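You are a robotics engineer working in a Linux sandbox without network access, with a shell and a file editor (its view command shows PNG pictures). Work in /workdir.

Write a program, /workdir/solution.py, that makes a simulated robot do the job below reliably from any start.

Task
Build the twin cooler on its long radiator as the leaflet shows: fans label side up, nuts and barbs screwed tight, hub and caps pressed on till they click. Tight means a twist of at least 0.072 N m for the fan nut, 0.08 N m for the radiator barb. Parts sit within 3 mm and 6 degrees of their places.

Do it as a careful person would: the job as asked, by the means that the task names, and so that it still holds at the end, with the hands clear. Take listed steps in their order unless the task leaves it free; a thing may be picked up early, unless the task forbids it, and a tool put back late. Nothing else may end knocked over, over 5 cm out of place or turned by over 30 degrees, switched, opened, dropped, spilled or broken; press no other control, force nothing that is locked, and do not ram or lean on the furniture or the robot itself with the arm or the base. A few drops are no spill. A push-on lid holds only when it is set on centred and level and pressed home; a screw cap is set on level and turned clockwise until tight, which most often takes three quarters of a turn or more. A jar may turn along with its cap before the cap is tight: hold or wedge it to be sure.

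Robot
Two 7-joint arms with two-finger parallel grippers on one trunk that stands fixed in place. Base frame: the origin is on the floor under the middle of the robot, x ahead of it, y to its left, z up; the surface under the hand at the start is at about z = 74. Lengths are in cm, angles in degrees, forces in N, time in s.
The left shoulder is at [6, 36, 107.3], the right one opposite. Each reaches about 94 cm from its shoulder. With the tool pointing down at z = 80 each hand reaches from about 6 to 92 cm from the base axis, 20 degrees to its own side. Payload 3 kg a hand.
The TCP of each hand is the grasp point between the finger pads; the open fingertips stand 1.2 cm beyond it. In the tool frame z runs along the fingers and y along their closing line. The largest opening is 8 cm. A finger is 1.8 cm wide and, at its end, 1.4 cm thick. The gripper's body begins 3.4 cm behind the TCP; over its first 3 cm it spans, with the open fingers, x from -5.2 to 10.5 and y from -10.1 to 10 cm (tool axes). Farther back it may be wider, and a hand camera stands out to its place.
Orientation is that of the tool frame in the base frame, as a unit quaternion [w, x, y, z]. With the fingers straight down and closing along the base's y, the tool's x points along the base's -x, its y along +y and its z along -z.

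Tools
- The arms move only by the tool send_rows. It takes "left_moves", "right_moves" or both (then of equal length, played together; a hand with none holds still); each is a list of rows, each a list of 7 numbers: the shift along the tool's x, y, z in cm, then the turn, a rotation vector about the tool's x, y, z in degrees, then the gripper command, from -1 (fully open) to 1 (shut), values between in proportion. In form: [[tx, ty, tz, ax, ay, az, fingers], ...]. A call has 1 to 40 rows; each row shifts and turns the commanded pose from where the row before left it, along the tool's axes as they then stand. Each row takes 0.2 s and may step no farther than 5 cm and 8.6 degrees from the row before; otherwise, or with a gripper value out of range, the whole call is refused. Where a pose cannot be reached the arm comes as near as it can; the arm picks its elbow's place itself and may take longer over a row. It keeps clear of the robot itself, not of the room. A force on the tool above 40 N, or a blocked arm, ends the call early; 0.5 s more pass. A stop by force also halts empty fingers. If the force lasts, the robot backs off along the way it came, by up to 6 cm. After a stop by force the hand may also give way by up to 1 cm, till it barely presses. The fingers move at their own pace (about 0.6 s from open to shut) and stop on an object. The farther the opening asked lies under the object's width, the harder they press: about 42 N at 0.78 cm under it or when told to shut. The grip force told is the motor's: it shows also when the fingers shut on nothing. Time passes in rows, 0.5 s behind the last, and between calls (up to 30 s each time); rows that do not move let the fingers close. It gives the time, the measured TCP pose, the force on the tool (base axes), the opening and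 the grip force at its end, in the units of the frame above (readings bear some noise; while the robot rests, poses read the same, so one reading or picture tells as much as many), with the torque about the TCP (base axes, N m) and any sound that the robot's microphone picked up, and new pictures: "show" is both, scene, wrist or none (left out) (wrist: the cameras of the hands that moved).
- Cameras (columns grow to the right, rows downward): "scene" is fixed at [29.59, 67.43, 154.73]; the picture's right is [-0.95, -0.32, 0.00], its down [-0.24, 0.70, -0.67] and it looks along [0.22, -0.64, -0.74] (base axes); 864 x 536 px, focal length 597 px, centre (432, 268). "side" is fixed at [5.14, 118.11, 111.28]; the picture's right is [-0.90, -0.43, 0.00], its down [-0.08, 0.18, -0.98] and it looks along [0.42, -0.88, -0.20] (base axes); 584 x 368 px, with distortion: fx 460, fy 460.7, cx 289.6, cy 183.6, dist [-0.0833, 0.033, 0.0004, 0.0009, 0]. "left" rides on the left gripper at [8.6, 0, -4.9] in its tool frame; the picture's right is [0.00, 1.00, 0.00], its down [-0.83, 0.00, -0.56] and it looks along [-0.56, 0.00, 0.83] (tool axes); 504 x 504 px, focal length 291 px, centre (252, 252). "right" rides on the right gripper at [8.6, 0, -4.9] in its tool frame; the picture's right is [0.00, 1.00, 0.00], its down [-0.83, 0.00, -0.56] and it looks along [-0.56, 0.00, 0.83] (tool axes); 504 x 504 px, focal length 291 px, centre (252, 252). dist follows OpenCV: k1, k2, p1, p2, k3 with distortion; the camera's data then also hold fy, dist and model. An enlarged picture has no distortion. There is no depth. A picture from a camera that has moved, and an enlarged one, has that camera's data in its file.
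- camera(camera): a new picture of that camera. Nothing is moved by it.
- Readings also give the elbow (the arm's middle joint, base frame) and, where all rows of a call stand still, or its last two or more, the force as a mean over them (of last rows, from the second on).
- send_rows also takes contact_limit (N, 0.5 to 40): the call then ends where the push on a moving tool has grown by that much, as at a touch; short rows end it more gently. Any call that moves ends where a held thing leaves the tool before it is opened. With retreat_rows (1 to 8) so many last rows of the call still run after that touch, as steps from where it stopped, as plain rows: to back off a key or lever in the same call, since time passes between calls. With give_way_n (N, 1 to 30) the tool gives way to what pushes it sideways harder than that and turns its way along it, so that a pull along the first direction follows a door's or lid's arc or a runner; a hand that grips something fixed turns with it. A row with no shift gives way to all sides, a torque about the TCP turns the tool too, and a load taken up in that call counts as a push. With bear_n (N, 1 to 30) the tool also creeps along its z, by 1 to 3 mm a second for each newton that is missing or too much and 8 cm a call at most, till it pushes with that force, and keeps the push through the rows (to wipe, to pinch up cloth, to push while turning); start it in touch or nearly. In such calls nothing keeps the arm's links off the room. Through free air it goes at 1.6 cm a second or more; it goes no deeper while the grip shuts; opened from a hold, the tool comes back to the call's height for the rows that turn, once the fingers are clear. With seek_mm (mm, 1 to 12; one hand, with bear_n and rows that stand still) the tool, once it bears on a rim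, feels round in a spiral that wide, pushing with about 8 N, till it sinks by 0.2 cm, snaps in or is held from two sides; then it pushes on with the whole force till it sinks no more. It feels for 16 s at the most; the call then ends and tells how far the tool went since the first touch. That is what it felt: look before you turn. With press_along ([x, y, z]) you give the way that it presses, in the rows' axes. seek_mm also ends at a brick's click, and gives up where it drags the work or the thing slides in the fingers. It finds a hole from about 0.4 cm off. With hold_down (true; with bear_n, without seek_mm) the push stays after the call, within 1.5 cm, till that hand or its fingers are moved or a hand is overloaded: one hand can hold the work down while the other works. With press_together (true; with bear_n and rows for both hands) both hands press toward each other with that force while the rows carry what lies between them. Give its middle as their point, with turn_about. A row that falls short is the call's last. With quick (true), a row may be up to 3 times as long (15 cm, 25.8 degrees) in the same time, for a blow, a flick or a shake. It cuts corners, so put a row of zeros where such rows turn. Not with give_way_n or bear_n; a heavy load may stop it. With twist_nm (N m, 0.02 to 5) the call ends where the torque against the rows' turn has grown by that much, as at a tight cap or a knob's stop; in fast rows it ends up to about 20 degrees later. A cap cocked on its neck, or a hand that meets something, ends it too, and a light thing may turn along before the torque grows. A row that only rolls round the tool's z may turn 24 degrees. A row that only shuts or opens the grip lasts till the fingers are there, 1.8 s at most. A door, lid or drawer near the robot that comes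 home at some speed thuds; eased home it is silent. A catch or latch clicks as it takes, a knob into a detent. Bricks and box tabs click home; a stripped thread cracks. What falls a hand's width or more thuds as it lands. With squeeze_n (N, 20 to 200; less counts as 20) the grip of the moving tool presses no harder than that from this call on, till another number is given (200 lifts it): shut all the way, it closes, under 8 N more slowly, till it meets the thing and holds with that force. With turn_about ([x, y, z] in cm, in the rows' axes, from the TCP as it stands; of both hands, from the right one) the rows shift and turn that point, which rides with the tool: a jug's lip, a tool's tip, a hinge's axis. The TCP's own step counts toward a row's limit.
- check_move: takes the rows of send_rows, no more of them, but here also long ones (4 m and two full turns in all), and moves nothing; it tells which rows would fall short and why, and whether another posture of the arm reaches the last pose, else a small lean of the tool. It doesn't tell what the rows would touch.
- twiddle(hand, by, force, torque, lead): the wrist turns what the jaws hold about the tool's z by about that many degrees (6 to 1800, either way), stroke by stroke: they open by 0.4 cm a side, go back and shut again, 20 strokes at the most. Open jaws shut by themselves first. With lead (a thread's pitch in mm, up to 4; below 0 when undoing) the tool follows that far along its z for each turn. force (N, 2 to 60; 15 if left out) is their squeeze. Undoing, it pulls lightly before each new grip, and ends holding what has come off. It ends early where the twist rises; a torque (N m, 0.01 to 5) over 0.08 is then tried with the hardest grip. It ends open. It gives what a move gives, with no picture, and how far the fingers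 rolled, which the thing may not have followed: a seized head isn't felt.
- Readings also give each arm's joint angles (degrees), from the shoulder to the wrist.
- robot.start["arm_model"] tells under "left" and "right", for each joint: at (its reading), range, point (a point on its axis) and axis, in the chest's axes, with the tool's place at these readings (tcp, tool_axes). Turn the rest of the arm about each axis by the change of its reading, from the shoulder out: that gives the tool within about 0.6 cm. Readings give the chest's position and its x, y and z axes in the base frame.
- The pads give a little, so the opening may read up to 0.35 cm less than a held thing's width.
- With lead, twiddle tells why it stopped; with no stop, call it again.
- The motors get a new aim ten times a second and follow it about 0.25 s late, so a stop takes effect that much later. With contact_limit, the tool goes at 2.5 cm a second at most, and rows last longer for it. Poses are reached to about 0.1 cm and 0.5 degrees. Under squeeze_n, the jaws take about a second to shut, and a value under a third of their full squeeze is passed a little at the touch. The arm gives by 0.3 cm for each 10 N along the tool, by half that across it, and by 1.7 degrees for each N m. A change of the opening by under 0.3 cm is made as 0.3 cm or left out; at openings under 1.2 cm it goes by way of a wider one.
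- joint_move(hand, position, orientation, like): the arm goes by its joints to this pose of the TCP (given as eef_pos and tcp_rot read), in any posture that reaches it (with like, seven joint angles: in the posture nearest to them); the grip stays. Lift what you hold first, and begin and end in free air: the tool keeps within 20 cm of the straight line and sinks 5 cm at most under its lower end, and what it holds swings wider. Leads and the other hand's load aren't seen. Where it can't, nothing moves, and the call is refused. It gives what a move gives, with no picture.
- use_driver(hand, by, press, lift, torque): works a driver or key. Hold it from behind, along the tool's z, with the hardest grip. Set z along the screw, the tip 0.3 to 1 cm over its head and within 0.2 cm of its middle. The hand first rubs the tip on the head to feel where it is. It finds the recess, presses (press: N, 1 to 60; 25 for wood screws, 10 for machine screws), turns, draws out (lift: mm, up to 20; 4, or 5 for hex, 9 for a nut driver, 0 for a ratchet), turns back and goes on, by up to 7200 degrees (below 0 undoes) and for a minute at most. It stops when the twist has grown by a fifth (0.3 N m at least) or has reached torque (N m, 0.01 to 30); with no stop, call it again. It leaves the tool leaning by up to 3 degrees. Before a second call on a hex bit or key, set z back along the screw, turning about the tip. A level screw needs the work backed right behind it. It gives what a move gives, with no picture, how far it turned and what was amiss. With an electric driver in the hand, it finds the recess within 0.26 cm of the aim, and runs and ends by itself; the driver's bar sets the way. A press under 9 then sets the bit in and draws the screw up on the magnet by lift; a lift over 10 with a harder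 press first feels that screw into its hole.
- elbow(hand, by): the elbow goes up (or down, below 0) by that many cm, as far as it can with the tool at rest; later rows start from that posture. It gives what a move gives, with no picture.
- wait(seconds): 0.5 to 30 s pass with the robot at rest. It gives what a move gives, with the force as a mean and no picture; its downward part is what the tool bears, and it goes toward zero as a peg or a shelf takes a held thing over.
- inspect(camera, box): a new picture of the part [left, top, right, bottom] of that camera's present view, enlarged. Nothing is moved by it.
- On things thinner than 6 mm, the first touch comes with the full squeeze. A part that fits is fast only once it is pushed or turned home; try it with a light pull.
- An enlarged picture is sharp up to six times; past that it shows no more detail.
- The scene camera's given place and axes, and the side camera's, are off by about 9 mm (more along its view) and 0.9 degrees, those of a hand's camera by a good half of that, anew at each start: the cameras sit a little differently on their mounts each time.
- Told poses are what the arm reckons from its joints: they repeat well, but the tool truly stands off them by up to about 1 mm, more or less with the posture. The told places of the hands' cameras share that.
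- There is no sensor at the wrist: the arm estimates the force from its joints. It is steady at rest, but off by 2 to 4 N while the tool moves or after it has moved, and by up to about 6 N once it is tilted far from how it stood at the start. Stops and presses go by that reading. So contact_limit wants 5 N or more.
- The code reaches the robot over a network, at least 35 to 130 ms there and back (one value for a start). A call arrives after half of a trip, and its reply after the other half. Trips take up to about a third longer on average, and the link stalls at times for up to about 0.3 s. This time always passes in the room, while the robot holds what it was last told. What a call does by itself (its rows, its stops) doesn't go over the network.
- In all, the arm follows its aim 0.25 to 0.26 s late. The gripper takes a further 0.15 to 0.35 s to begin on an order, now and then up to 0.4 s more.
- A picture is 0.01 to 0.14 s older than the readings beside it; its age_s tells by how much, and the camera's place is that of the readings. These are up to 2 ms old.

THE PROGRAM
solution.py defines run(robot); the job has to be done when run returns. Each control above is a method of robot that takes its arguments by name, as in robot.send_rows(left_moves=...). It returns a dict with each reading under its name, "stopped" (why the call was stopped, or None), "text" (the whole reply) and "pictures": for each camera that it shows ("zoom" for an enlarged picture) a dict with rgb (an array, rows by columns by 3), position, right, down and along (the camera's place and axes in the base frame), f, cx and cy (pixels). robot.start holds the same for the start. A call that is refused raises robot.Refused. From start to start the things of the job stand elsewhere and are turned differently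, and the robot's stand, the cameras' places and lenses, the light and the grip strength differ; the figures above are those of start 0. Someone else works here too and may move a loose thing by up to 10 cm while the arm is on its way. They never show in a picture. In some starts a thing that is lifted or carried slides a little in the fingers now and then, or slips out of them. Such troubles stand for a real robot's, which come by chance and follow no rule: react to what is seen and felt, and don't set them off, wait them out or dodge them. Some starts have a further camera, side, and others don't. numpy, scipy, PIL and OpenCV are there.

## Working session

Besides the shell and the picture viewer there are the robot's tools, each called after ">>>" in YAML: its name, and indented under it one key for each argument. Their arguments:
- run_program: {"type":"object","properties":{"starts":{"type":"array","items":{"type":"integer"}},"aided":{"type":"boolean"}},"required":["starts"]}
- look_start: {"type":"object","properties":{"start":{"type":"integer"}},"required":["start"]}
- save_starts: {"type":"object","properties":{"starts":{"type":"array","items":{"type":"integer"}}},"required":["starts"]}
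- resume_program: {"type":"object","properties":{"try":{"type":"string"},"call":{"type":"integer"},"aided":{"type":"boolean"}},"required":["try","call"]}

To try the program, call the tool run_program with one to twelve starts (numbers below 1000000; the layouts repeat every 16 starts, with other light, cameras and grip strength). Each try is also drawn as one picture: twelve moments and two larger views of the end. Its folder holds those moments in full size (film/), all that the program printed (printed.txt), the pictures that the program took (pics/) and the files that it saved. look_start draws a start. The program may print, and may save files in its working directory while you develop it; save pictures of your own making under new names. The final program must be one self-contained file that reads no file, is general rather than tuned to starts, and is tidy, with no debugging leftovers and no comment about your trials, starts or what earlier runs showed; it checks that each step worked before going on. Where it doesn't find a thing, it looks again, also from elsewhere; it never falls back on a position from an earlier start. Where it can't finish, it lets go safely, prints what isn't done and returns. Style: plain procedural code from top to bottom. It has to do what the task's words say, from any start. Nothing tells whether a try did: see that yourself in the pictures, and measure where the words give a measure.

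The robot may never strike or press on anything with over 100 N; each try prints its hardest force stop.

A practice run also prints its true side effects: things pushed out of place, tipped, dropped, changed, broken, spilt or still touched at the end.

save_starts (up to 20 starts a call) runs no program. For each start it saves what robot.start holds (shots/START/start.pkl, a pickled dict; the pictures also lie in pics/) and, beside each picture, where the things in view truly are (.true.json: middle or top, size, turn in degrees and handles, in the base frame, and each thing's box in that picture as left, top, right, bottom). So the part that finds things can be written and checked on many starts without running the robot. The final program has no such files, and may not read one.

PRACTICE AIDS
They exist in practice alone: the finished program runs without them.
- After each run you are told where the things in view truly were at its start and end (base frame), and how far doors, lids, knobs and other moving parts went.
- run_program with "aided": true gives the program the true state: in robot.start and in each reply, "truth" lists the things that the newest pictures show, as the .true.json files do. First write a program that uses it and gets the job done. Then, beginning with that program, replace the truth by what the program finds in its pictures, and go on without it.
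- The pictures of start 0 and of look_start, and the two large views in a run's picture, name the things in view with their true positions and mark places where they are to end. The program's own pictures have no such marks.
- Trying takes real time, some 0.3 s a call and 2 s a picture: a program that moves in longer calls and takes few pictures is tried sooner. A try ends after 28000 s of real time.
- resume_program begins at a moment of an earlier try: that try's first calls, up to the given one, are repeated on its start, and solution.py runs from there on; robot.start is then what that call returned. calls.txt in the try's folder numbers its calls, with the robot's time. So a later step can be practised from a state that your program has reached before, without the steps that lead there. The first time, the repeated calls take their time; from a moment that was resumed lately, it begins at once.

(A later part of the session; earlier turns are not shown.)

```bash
    order = [index for index in np.argsort(costs)[:130] if np.isfinite(costs[index])]
    stances, totals = [np.zeros((0, 6))], [np.zeros(0)]
    for yaw in range(0, 360, 20):
        frame = tool_pose((0, 0, 0, yaw, tilt, roll)) @ grip
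        offset = np.array([*middle_of(kind, frame)[:2], carry(frame, kind.hull)[:, 2].min()])
        footprint = carry(frame, kind.skin) - offset
        clear = [index for index in order if floor.wide[cells(spots[index] + footprint)].max() < TABLE + 0.05]
        stances.append(unwound(hand, np.column_stack([spots[clear] - offset, np.tile([yaw, tilt, roll], (len(clear), 1))])))
        totals.append(costs[clear] + np.abs(stances[-1][:, 3] - arm.stance[3]) / 150)
    stances, totals = np.vstack(stances), np.concatenate(totals)
    return stances, totals + strain(hand, stances, opening(hand) + 1.2, floor)


def resting_place(hand, fitters, stand_up):
    """The stance that sets the held part down where it can best be taken again."""
    part, floor, found = job.arms[hand].held, ground(), []
    for rank, (tilt, roll) in enumerate(rest_attitudes(hand, stand_up)):
        stances, costs = rest_stances(hand, tilt, roll, fitters, floor)
        for _ in range(14):
            if not np.isfinite(costs).any():
                break
            stance, cost = stances[costs.argmin()], costs.min()
            costs += 1.5 * np.exp(-np.square(apart(stances * [0.2, 0.2, 0, 0.3, 0, 0], stance * [0.2, 0.2, 0, 0.3, 0, 0])))
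            if np.isfinite(strain(hand, [cruising(hand, stance)], opening(hand), floor)[0]):
                frame = set_level(part.kind, tool_pose(stance) @ part.grip)[0]
                then = best_grip(part.kind, frame, floor, fitters)
                found.append((cost + rank + (then.cost if then else 30), stance))
                if then and then.cost < 1.5 + 4.5 * (lean(frame) > 40):
                    return min(found, key=lambda place: place[0])[1]
    if not found:
        raise Setback(f"there is no room to set the {part.kind.name} down")
    return min(found, key=lambda place: place[0])[1]


def put_down(hand, fitters, stand_up=False):
    part = job.arms[hand].held
    stance = resting_place(hand, fitters, stand_up)
    travel(hand, raised(stance, 1.8))
    feel_grip(hand)
    stance = raised(stance, TABLE - 0.04 - carry(tool_pose(stance) @ part.grip, part.kind.hull)[:, 2].min())
    reply = move(hand, stance, contact_limit=6)
    trace("set", stance, bool(reply["stopped"]), reply[hand + "_ft_force"], lean(tool_now(hand) @ part.grip))
    check_hold(hand)
    let_go(hand, 1.4)
    part.frame = set_level(part.kind, part.frame)[0]


def fetch(kind, seat):
    """Gets a part of a kind into a hand that can fit it on a seat, standing it up or handing it over on the way."""
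    for _ in range(8):
        if job.stale:
            survey()
        fitters = hands_for(kind, seat)
        loose = [part for part in job.parts if part.kind is kind and part.seat is None and part.frame is not None]
        if not loose or not fitters:
            job.stale = True
            raise Setback(f"no loose {kind.name} was found" if fitters else f"the {kind.name}'s place is out of reach")
        choices = [best_grip(kind, part.frame, ground(part), fitters) for part in loose]
        costs = [(choice.cost if choice else 20 + 20 * part.sure) + length((part.frame - job.radiator @ seat)[:3, 3]) / 25
                 for part, choice in zip(loose, choices)]
        part, choice = loose[np.argmin(costs)], choices[np.argmin(costs)]
        hand = choice.hand if choice else min(HANDS, key=lambda hand: viewpoint(hand, part.frame[:3, 3], 16)[1])
        views = study(hand, part)
        choice = best_grip(kind, part.frame, ground(part), fitters, hand)
        trace("plan", kind.name, fitters, hand, choice and (choice.hand, choice.use, choice.steps, round(choice.cost, 2)))
        if choice is None and all(other.sure for other in loose):
            raise Setback(f"no {kind.name} can be gripped")
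        if choice is not None and choice.hand == hand:
            take(part, views, choice)
            if choice.steps == 0:
                return hand
            put_down(hand, fitters, choice.use == "turn")
    raise Setback(f"the {kind.name} could not be got ready")


E
python3 - <<'E'
s=open('/workdir/src/g_look.py').read()
a=s.index('def settled'); b=s.index('def study')
s=s[:a]+'''def set_level(kind, frame):
    """The pose that a part takes as it settles on what is under it, with the turn and the drop that this takes."""
    axis, middle = frame[:3, 2], middle_of(kind, frame)
    goal = UP * np.sign(axis[2]) if abs(axis[2]) > 0.8 else unit(axis * [1, 1, 0])
    level = pose(middle, Rotation.align_vectors(goal, axis)[0].as_rotvec(degrees=True)) @ pose(-middle) @ frame
    if kind is HUB and abs(axis[2]) <= 0.8:
        level = level @ flat(0, 0, 0, np.degrees(np.arctan(level[2, 1] / level[2, 0])))
    drop = carry(level, kind.hull)[:, 2].min() - rest_level(middle)
    return pose(-UP * drop) @ level, length(turn_of(level @ inverse(frame))), drop


def fit_loose(views, part, frame, reach=0.15):
    """The score and pose of a loose part, taken as level if it nearly is."""
    kind, screens = part.kind, lambda view: things_in(view, part)
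    frame, score = refine(views, kind.form, frame, [0.3, 0.3, 0.3, 8, 8, 8], reach, screens)
    level, turn, drop = set_level(kind, frame)
    if turn < (1.5 if kind.period == 90 else 4) and abs(drop) < 0.25:
        frame, score = refine(views, kind.form, level, [0.3, 0.3, 0.02, 0.05, 0.05, 3], 0.1, screens)
    return score, frame


'''+s[b:]
open('/workdir/src/g_look.py','w').write(s)
s=open('/workdir/src/d_parts.py').read()
s=s.replace('''    return Record(name=name, form=form, count=count, height=height, radius=radius, period=period, bulk=bulk,
                  hull=solid(np.vstack([piece.points for piece in bulk])).points, cover=cover or form.solids, **measures)''','''    hull = solid(np.vstack([piece.points for piece in bulk]))
    return Record(name=name, form=form, count=count, height=height, radius=radius, period=period, bulk=bulk,
                  hull=hull.points, skin=skin(hull, 1.2), cover=cover or form.solids, **measures)''')
open('/workdir/src/d_parts.py','w').write(s)
s=open('/workdir/src/e_room.py').read()
a=s.index('def skin'); b=s.index('FINGER_POINTS =')
sk=s[a:b]; s=s[:a]+s[b:]
s=s.replace("return None if part is None else carry(part.grip, part.kind.hull)","return None if part is None else carry(part.grip, part.kind.skin)")
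open('/workdir/src/e_room.py','w').write(s)
s=open('/workdir/src/c_fit.py').read()
s=s.replace("def line_mark",sk+"def line_mark")
open('/workdir/src/c_fit.py','w').write(s)
E
cat > src/i_fit.py <<'E'
# ---------------------------------------------------------------- fitting the parts

def seatings(hand, kind, seat, grip):
    """The ways round in which a held part can go on its seat, the best first, each with its stance.

    arc: how far the hand can turn clockwise from there."""
    turns = np.arange(0, 360, kind.period or 10)
    seats = [seat @ flat(0, 0, 0, turn) for turn in turns]
    stances = unwound(hand, [stance_of(job.radiator @ way @ inverse(grip), 0) for way in seats])
    floor, width = ground(), kind.span + 1.0
    costs = strain(hand, stances, width, floor)
    arcs = np.array([10 * np.argmin(np.append(np.isfinite(np.roll(costs[::-1], index + 1)), False)) - 10 for index in range(len(turns))])
    costs += 0.3 * strain(hand, stances + [0, 0, CRUISE - TABLE - seat[2, 3], 0, 0, 0], width, floor)
    if kind in (BARB, NUT):
        costs += np.where(arcs < 30, np.inf, np.maximum(0, 130 - arcs) / 25)
    if kind is FAN:
        costs += 2 * np.abs(np.sin(np.radians(stances[:, 3] - bearing(job.radiator[:3, 0]))))
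    return [Record(seat=seats[index], stance=stances[index], arc=arcs[index])
            for index in np.argsort(costs) if np.isfinite(costs[index])]


def hands_for(kind, seat):
    """The hands that can fit a part on a seat."""
    grip = inverse(tool_pose(standing_grips(kind, np.eye(4))[0].stance))
    return [hand for hand in HANDS if seatings(hand, kind, seat, grip)]


def seat_stance(hand, seat):
    arm = job.arms[hand]
    return stance_of(job.radiator @ seat @ inverse(arm.held.grip), arm.stance[3])


def above_seat(hand, seat):
    """How high the held part is over its seat."""
    return (tool_now(hand) @ job.arms[hand].held.grip)[2, 3] - (job.radiator @ seat)[2, 3]


def approach(hand, seat):
    """Brings the held part high over its seat, following the radiator if that was moved. Returns the way round."""
    part = job.arms[hand].held
    for _ in range(3):
        ways = seatings(hand, part.kind, seat, part.grip)
        if not ways:
            break
        travel(hand, raised(cruising(hand, ways[0].stance), 1.0))
        feel_grip(hand)
        if measure_radiator(hand, seat):
            return ways[0]
        find_radiator()
    raise Setback(f"the {part.kind.name} could not be brought over its place")


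def line_up(hand, seat, height):
    """Lowers the held part to a height over its seat and measures both again. Returns the stance that seats it."""
    glide(hand, raised(seat_stance(hand, seat), height), contact_limit=12)
    feel_grip(hand)
    if not measure_radiator(hand, seat):
        raise Setback("the radiator is not where it was")
    stance = seat_stance(hand, seat)
    glide(hand, raised(stance, height - 0.5))
    return stance


def slide_on(hand, way):
    """Lowers a shroud, fan or guard over the studs."""
    clear = STUD_TOP - way.seat[2, 3]
    for _ in range(5):
        stance = line_up(hand, way.seat, clear + 0.9)
        reply = move(hand, raised(stance, -0.4), contact_limit=9)
        check_hold(hand)
        report(reply, hand, "slide", above_seat(hand, way.seat))
        if above_seat(hand, way.seat) < 0.3:
            return
    raise Setback("the holes did not find the studs")


def screw_on(hand, way):
    kind = job.arms[hand].held.kind
    stance = line_up(hand, way.seat, 1.7)
    checkpoint("screw", way=way, stance=stance, hand=hand)
    raise SystemExit


def press_on(hand, way):
    stance = line_up(hand, way.seat, 1.7)
    checkpoint("press", way=way, stance=stance, hand=hand)
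    raise SystemExit


def fit(kind, seat, skill):
    hand = fetch(kind, seat)
    part = job.arms[hand].held
    way = approach(hand, seat)
    trace("way", hand, way.stance, way.arc)
    skill(hand, way)
    let_go(hand)
    part.seat = way.seat
    trace("fitted", kind.name, view=look(hand), form=kind.form, frame=place_of(part))


# ---------------------------------------------------------------- the job

STEPS = ((BARB, screw_on, [flat(*at, 3.22) for at in PORTS]),
         (HUB, press_on, [flat(-13.5, 0, 3.0)]),
         (SHROUD, slide_on, [flat(x, 0, 3.0) for x in (-6, 6)]),
         (FAN, slide_on, [flat(x, 0, 4.0) for x in (-6, 6)]),
         (GUARD, slide_on, [flat(x, 0, 6.5) for x in (-6, 6)]),
         (NUT, screw_on, [flat(*at, 6.65) for at in OUTER_STUDS]),
         (CAP, press_on, [flat(*at, 6.65) for at in INNER_STUDS]))


def filled(kind, seat):
    return any(part.kind is kind and part.seat is not None and length((part.seat - seat)[:3, 3]) < 0.1 for part in job.parts)


def recover():
    """Frees both hands after a setback."""
    for hand in HANDS:
        arm = job.arms[hand]
        try:
            check_hold(hand)
            if not arm.parked:
                move(hand, cruising(hand, arm.stance), contact_limit=15)
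            if arm.held is not None:
                put_down(hand, [])
        except Setback as setback:
            print(setback)


def build():
    for kind, skill, seats in STEPS:
        for seat in seats:
            for _ in range(6):
                if filled(kind, seat):
                    break
                try:
                    checkpoint("fit")
                    fit(kind, seat, skill)
                except Setback as setback:
                    trace("SETBACK", setback)
                    recover()
            if not filled(kind, seat):
                return


def run(robot):
    wake(robot)
    build()
    for hand in HANDS:
        park(hand)
E
python3 - <<'E'
s=open('/workdir/dev/x_common.py').read()
a=s.index('def save(name)'); b=s.index('def six')
s=s[:a]+'''def checkpoint(name,**more):
    job.more=more
    with open(f'state_{NCALL[0]:04d}.pkl','wb') as f: _P(f).dump((NCALL[0],{k:v for k,v in vars(job).items() if k!='robot'}))
    trace('checkpoint',name)
def restore(robot,run,n):
    import glob
    NCALL[0],st=_U(open(glob.glob(f'/workdir/runs/{run}*/state_{n:04d}.pkl')[0],'rb')).load(); vars(job).update(st); job.robot=robot
def keep_log(views,ahead):
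    pack=lambda V:[{**{k:x for k,x in vars(v).items() if k not in('free','tones','held')},'rgb':cv2.imencode('.png',v.rgb)[1]} for v in V]
    pickle.dump((pack(views),pack(ahead),{h:a.mount for h,a in job.arms.items()}),open(f'survey_{NCALL[0]:04d}.pkl','wb'))
'''+s[b:]
s=s[:s.index('def from_truth')]
s=s.replace("cv2.imwrite(f'v{NCALL[0]:04d}_{a[0]}.jpg'","NPIC[0]+=1; cv2.imwrite(f'v{NCALL[0]:04d}_{NPIC[0]%10}{a[0]}.jpg'").replace("NCALL=[0]","NCALL=[0]; NPIC=[0]")
s=s.replace("trace(*a,r['stopped'],'tcp'","trace(*a,(r['stopped'] or '')[:70],'tcp'")
open('/workdir/dev/x_common.py','w').write(s)
E
cat > /tmp/t.py <<'E'
exec(open('/workdir/dev/sv.py').read())
def room(s):
    r=Fake(); r.start=pickle.load(open(f'/workdir/shots/{s%16}/start.pkl','rb')); wake(r)
    job.radiator,job.corner,F,P=pickle.load(open(f'/workdir/dev/room{s}.pkl','rb'))
    if s in (11,13): job.radiator=job.radiator@flat(1.2,0,0,180)
    job.fixtures=[([WALL],F[0]),(LEAFLET.solids,F[1])]+[(STRIPS[int(f[1,3]<job.radiator[1,3])].solids,f) for f in F[2:]]
    job.parts=[Record(kind=KINDS_[n],frame=f,seat=None,grip=None,sure=False) for n,f in P]
for s in (0,1,2,3,7,9,11,12,13):
    room(s); print('start',s); t0=time.time()
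    if s==0:
        for h in HANDS: print(postures(h,np.array([aimed(h,np.array([x,y,74]),42,0,t) for x,y,t in STATIONS[h]]+[[40,STATIONS[h][-1][1]+d,113,0,-6,0] for d in (10,-8)]+[[26,44 if h=='left' else -36,110,0,0,0]]))[0])
    for kind,skill,seats in STEPS:
        out=[]
        for seat in seats:
            fitters=hands_for(kind,seat); loose=[p for p in job.parts if p.kind is kind and p.seat is None]
            if not loose: continue
            ch=[best_grip(kind,p.frame,ground(p),fitters) for p in loose]
            i=np.argmin([(c.cost if c else 99)+length((p.frame-job.radiator@seat)[:3,3])/25 for p,c in zip(loose,ch)]); c=ch[i]
            out.append(''.join(h[0] for h in fitters)+':'+(f'{c.hand[0]}-{c.use}{c.steps}/{c.cost-4*c.steps:.1f}' if c else 'NONE'+str(loose[i].frame[:2,3].round())))
            loose[i].seat=seat
        print('  ',kind.name,*out,end=';')
    print(round(time.time()-t0))
E
python3 /tmp/t.py
```

```text
start 0
[0.056 0.043 0.34  0.037 0.045 0.734]
[0.02  0.008 0.056 0.035 0.091 0.946]
   barb lr:r-turn1/1.3 lr:r-turn2/1.0;   hub r:l-turn1/2.3;   shroud lr:l-fit0/0.0 lr:NONE[44.  0.];   fan lr:r-fit0/0.1 lr:l-fit0/0.0;   guard lr:r-fit0/0.0 lr:l-fit0/0.9;   nut r:r-fit0/0.2 lr:l-fit0/0.5 lr:r-turn2/0.3 lr:l-turn2/0.3;   cap lr:l-turn1/1.2 lr:l-shift2/0.8 lr:r-shift2/1.9 lr:r-shift2/5.0;6
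start 1
   barb r:r-shift2/0.9 r:r-shift2/2.4;   hub lr:l-turn1/1.5;   shroud lr:l-fit0/0.0 lr:l-fit0/0.0;   fan lr:l-fit0/0.0 r:r-fit0/0.0;   guard lr:r-fit0/0.0 r:r-fit0/0.6;   nut lr:l-fit0/0.0 lr:r-fit0/0.2 r:r-turn2/0.6 r:l-turn2/1.3;   cap lr:l-turn1/1.0 r:r-shift2/0.2 lr:r-shift2/1.5 r:r-shift2/2.3;6
start 2
   barb lr:r-turn1/1.5 lr:NONE[ 55. -49.];   hub lr:l-turn1/2.6;   shroud lr:r-fit0/0.2 lr:l-fit0/0.0;   fan lr:r-fit0/0.0 lr:r-fit0/0.0;   guard lr:r-fit0/0.0 lr:l-fit0/0.1;   nut lr:l-fit0/0.0 lr:l-fit0/0.0 lr:l-fit0/1.5 lr:r-turn2/0.8;   cap lr:l-turn1/0.8 lr:r-turn1/2.1 lr:r-turn1/1.3 lr:r-shift2/1.4;5
start 3
   barb lr:r-shift2/0.3 lr:r-shift2/0.6;   hub lr:l-turn1/1.7;   shroud lr:NONE[38.  3.] lr:NONE[ 37. -11.];   fan lr:r-fit0/0.1 lr:r-fit0/0.2;   guard lr:r-fit0/0.0 lr:l-fit0/0.0;   nut lr:l-fit0/0.2 lr:l-turn2/0.5 lr:l-turn2/0.4 lr:l-turn2/0.3;   cap lr:r-turn1/0.6 lr:r-turn1/1.7 lr:r-shift2/2.1 lr:NONE[ 39. -40.];6
start 7
   barb r:r-shift2/1.3 r:r-shift2/1.6;   hub lr:l-shift2/2.9;   shroud lr:l-fit0/0.0 r:r-fit0/0.4;   fan lr:l-fit0/0.0 r:r-shift1/3.0;   guard lr:r-fit0/0.0 r:r-fit0/0.6;   nut lr:r-fit0/0.0 lr:l-turn2/0.9 r:l-turn2/1.4 r:l-turn2/1.8;   cap lr:r-shift2/0.2 r:r-shift2/1.1 lr:r-shift2/1.7 r:NONE[ 77. -31.];6
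start 9
   barb l:l-turn1/1.6 lr:r-shift2/2.4;   hub r:l-shift2/0.9;   shroud lr:NONE[ 50. -12.] lr:NONE[50.  4.];   fan lr:l-fit0/0.0 lr:r-shift1/1.4;   guard lr:r-fit0/0.0 lr:l-fit0/0.7;   nut r:r-fit0/0.0 lr:l-fit0/0.2 l:l-fit0/0.5 lr:l-turn2/0.3;   cap r:r-shift2/0.2 lr:r-shift2/2.2 r:NONE[ 46. -40.];5
start 11
   barb lr:r-turn1/1.0 r:r-turn1/3.0;   hub lr:l-shift2/0.2;   shroud lr:r-fit0/0.0 lr:NONE[ 50. -12.];   fan lr:l-fit0/0.0 lr:r-fit0/0.0;   guard lr:r-fit0/0.0 lr:r-fit0/0.5;   nut lr:r-turn1/1.0 lr:l-turn2/0.8 lr:l-turn2/1.2 r:l-turn2/1.2;   cap lr:r-fit0/0.0 lr:r-turn1/1.6 lr:r-shift2/4.2 lr:NONE[ 52. -41.];5
start 12
   barb r:r-turn1/1.9 r:r-shift2/2.5;   hub lr:r-turn1/1.2;   shroud lr:l-fit0/0.0 r:NONE[ 43. -31.];   fan lr:r-fit0/0.0 r:r-fit0/0.1;   guard lr:r-fit0/0.1 r:r-fit0/1.2;   nut lr:r-fit0/0.0 lr:r-fit0/0.0 r:r-turn2/0.2 r:r-turn2/0.5;   cap lr:r-turn1/1.3 r:r-turn1/1.7 lr:r-shift2/0.5 r:r-shift2/1.6;7
start 13
   barb lr:r-shift2/0.2 lr:r-shift2/1.3;   hub lr:l-turn1/0.8;   shroud lr:r-fit0/0.0 lr:NONE[ 46. -13.];   fan lr:l-fit0/0.0 lr:r-fit0/0.1;   guard lr:r-fit0/0.0 lr:l-fit0/0.0;   nut lr:l-fit0/0.2 lr:l-turn2/0.7 lr:l-turn2/0.4 lr:l-turn2/0.7;   cap lr:r-turn1/1.5 lr:r-shift2/0.2 lr:r-shift2/1.0 lr:NONE[ 91. -26.];6
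```

```bash
cd /workdir && wc -l src/*.py dev/*.py && cat build.sh && cat src/a_head.py src/b_robot.py
```

```text
    91 src/a_head.py
   137 src/b_robot.py
   241 src/c_fit.py
   168 src/d_parts.py
   205 src/e_room.py
   242 src/f_survey.py
   216 src/g_look.py
   245 src/h_handle.py
   150 src/i_fit.py
    47 dev/base0.py
    46 dev/cal0.py
    25 dev/collect1.py
    37 dev/dims.py
    17 dev/leaf0.py
     8 dev/m.py
    41 dev/meas0.py
    47 dev/off.py
    32 dev/padm.py
    25 dev/radm.py
    17 dev/sv.py
    26 dev/x1.py
    31 dev/x2.py
    32 dev/x_common.py
  2126 total
#!/bin/bash
# usage: build.sh extra_files...   (concatenates src/*.py and the extras)
cd /workdir; cat src/*.py "$@" > solution.py
"""Builds the twin cooler: barbs, hub, shrouds, fans, guards, nuts and caps, in the leaflet's order.

Lengths are in cm and angles in degrees. A pose is a 4 x 4 matrix. A stance is the tool's
(x, y, z, yaw, tilt, roll): yaw about the vertical, tilt about the closing line (camera side up if positive).
"""
from types import SimpleNamespace as Record

import cv2
import numpy as np
from scipy.spatial import ConvexHull
from scipy.spatial.transform import Rotation

HANDS = ("left", "right")
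TABLE = 74.0
UP = np.array([0.0, 0.0, 1.0])

job = Record()


class Setback(Exception):
    """A step did not work out."""


# ---------------------------------------------------------------- poses

def pose(point=(0, 0, 0), turn=(0, 0, 0)):
    result = np.eye(4)
    result[:3, :3] = Rotation.from_rotvec(np.radians(turn)).as_matrix()
    result[:3, 3] = point
    return result


def flat(x, y, z, yaw=0.0):
    return pose((x, y, z), (0, 0, yaw))


def inverse(frame):
    return np.linalg.inv(frame)


def carry(frame, points):
    return np.asarray(points, float) @ frame[:3, :3].T + frame[:3, 3]


def turn_of(frame):
    return np.degrees(Rotation.from_matrix(frame[:3, :3]).as_rotvec())


def length(vectors):
    return np.linalg.norm(vectors, axis=-1)


def unit(vectors):
    return vectors / np.maximum(length(vectors), 1e-9)[..., None]


def wrap(angle, period=360.0):
    return (angle + period / 2) % period - period / 2


def bearing(vector):
    return np.degrees(np.arctan2(vector[1], vector[0]))


def heading(angle):
    return np.array([np.cos(np.radians(angle)), np.sin(np.radians(angle)), 0.0])


def lean(frame):
    """The angle between a frame's z axis and the vertical."""
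    return np.degrees(np.arccos(np.clip(frame[2, 2], -1, 1)))


def tool_pose(stance):
    """The pose of a stance, or the poses of an array of them."""
    stance = np.asarray(stance, float)
    result = np.tile(np.eye(4), (*stance.shape[:-1], 1, 1))
    result[..., :3, :3] = Rotation.from_euler("ZXY", stance[..., [3, 5, 4]] + [0, 0, 180], degrees=True).as_matrix()
    result[..., :3, 3] = stance[..., :3]
    return result


def stance_of(frame, near_yaw):
    yaw = near_yaw + wrap(bearing(frame[:3, 1]) - 90 - near_yaw)
    return np.array([*frame[:3, 3], yaw, *np.degrees([np.arctan2(frame[2, 0], -frame[2, 2]), np.arcsin(frame[2, 1])])])


def raised(stance, height):
    return np.asarray(stance, float) + [0, 0, height, 0, 0, 0]


# ---------------------------------------------------------------- arms and cameras

DRAWN_MOUNT = pose((8.58, 0, -4.84), (0, -34.21, 0)) @ pose(turn=(0, 0, 90))


def call(control, **arguments):
    reply = getattr(job.robot, control)(**arguments)
    if "left_eef_pos" in reply:
        job.reading = reply
    return reply


def tool_now(hand):
    w, x, y, z = job.reading[hand + "_tcp_rot"]
    return pose(job.reading[hand + "_eef_pos"], Rotation.from_quat([x, y, z, w]).as_rotvec(degrees=True))


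def opening(hand):
    return min(job.reading[hand + "_width"], 8.0)


def resync(hand, frame=None):
    """Takes the measured pose as the commanded one."""
    arm = job.arms[hand]
    arm.command = tool_now(hand) if frame is None else frame
    arm.stance = stance_of(arm.command, arm.stance[3])


def between(start, end, step=4.7, turn=8.0):
    """Evenly spaced stances from start (left out) to end."""
    change = np.asarray(end, float) - start
    count = max(1, int(np.ceil(max(length(change[:3]) / step, length(change[3:]) / turn))))
    return [start + change * (i + 1) / count for i in range(count)]


def rows_through(frame, stances, fingers):
    rows = []
    for stance in stances:
        goal = tool_pose(stance)
        change = inverse(frame) @ goal
        rows.append([round(float(v), 4) for v in (*change[:3, 3], *turn_of(change), fingers)])
        frame = goal
    return rows


def move(hand, *stances, step=4.7, width=None, **options):
    """Goes through the stances in straight lines. Returns the last reply; "arrived" tells whether it got there."""
    arm = job.arms[hand]
    if width is not None:
        arm.fingers = 1 - width / 4
    way = []
    for stance in stances:
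        last = way[-1] if way else arm.stance
        way += between(last, stance, step) if length(stance - last) > 1e-6 else []
    way = way or [arm.stance]
    while way:
        part, way = way[:40], way[40:]
        reply = call("send_rows", **{hand + "_moves": rows_through(arm.command, part, arm.fingers)}, **options)
        arm.stance, arm.command = part[-1], tool_pose(part[-1])
        miss = inverse(arm.command) @ tool_now(hand)
        reply["arrived"] = not reply["stopped"] and "short" not in reply["text"] \
            and length(miss[:3, 3]) < 1.2 and length(turn_of(miss)) < 4
        if not reply["arrived"]:
            trace("not arrived", hand, reply["stopped"], six(miss), reply[hand + "_ft_force"], "short" in reply["text"])
            resync(hand)
            break
    return reply


def set_fingers(hand, width, **options):
    return move(hand, job.arms[hand].stance, width=width, **options)


def view_from(hand, picture):
    axes = np.column_stack([picture["right"], picture["down"], picture["along"]])
    told = pose(picture["position"], Rotation.from_matrix(axes).as_rotvec(degrees=True))
    return Record(hand=hand, rgb=picture["rgb"], f=picture["f"], tool=told @ inverse(DRAWN_MOUNT),
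                  centre=np.array([picture["cx"], picture["cy"]]) - 0.5, opening=opening(hand),
                  held=job.arms[hand].held if hand in job.arms else None)


def camera_of(view):
    return view.tool @ job.arms[view.hand].mount


def project(view, points):
    """The pixels of points given in the base frame, and their depths."""
    local = carry(inverse(camera_of(view)), points)
    depth = np.maximum(local[..., 2], 0.1)
    return local[..., :2] / depth[..., None] * view.f + view.centre, depth


def ray(view, pixel):
    return camera_of(view)[:3, :3] @ [*((pixel - view.centre) / view.f), 1]


def on_level(view, pixel, height):
    eye, direction = camera_of(view)[:3, 3], ray(view, pixel)
    return eye + direction * (height - eye[2]) / direction[2]


def look(hand):
    return view_from(hand, call("camera", camera=hand)["pictures"][hand])


def zoom(hand, points, margin=0.5):
    """An enlarged picture of the points and a margin round them."""
    wide = job.arms[hand].lens
    wide.tool = tool_now(hand)
    pixels, depths = project(wide, points)
    size = wide.rgb.shape[0]
    low, high = np.clip(pixels.min(0), 0, size), np.clip(pixels.max(0), 0, size)
    half = int(np.clip(max(high - low) / 2 + margin * wide.f / depths.min(), size / 12, size / 2))
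    u, v = np.clip((low + high) / 2, half, size - half).astype(int).tolist()
    box = [u - half, v - half, u + half, v + half]
    return view_from(hand, call("inspect", camera=hand, box=box)["pictures"]["zoom"])


def aimed(hand, point, distance, yaw, tilt):
    """The stance from which the hand's camera looks straight at a point."""
    spot = carry(tool_pose((0, 0, 0, yaw, tilt, 0)) @ job.arms[hand].mount, (0, 0, distance))
    return np.array([*(point - spot), yaw, tilt, 0])


def wake(robot):
    job.robot, job.reading, job.arms = robot, robot.start, {}
    job.chest = np.array(robot.start["chest position"])
    job.radiator, job.parts, job.misses, job.snags, job.stale = None, [], [], [], True
    job.fixtures = [([UNSEEN], np.eye(4))]
    for hand in HANDS:
        lens = view_from(hand, robot.start["pictures"][hand])
        model = Record(**{name: np.array(value) for name, value in robot.start["arm_model"][hand].items()})
        job.arms[hand] = Record(stance=np.zeros(6), fingers=-1.0, mount=DRAWN_MOUNT, lens=lens, model=model,
                                held=None, parked=False, calibrated=False)
        resync(hand, lens.tool)
```

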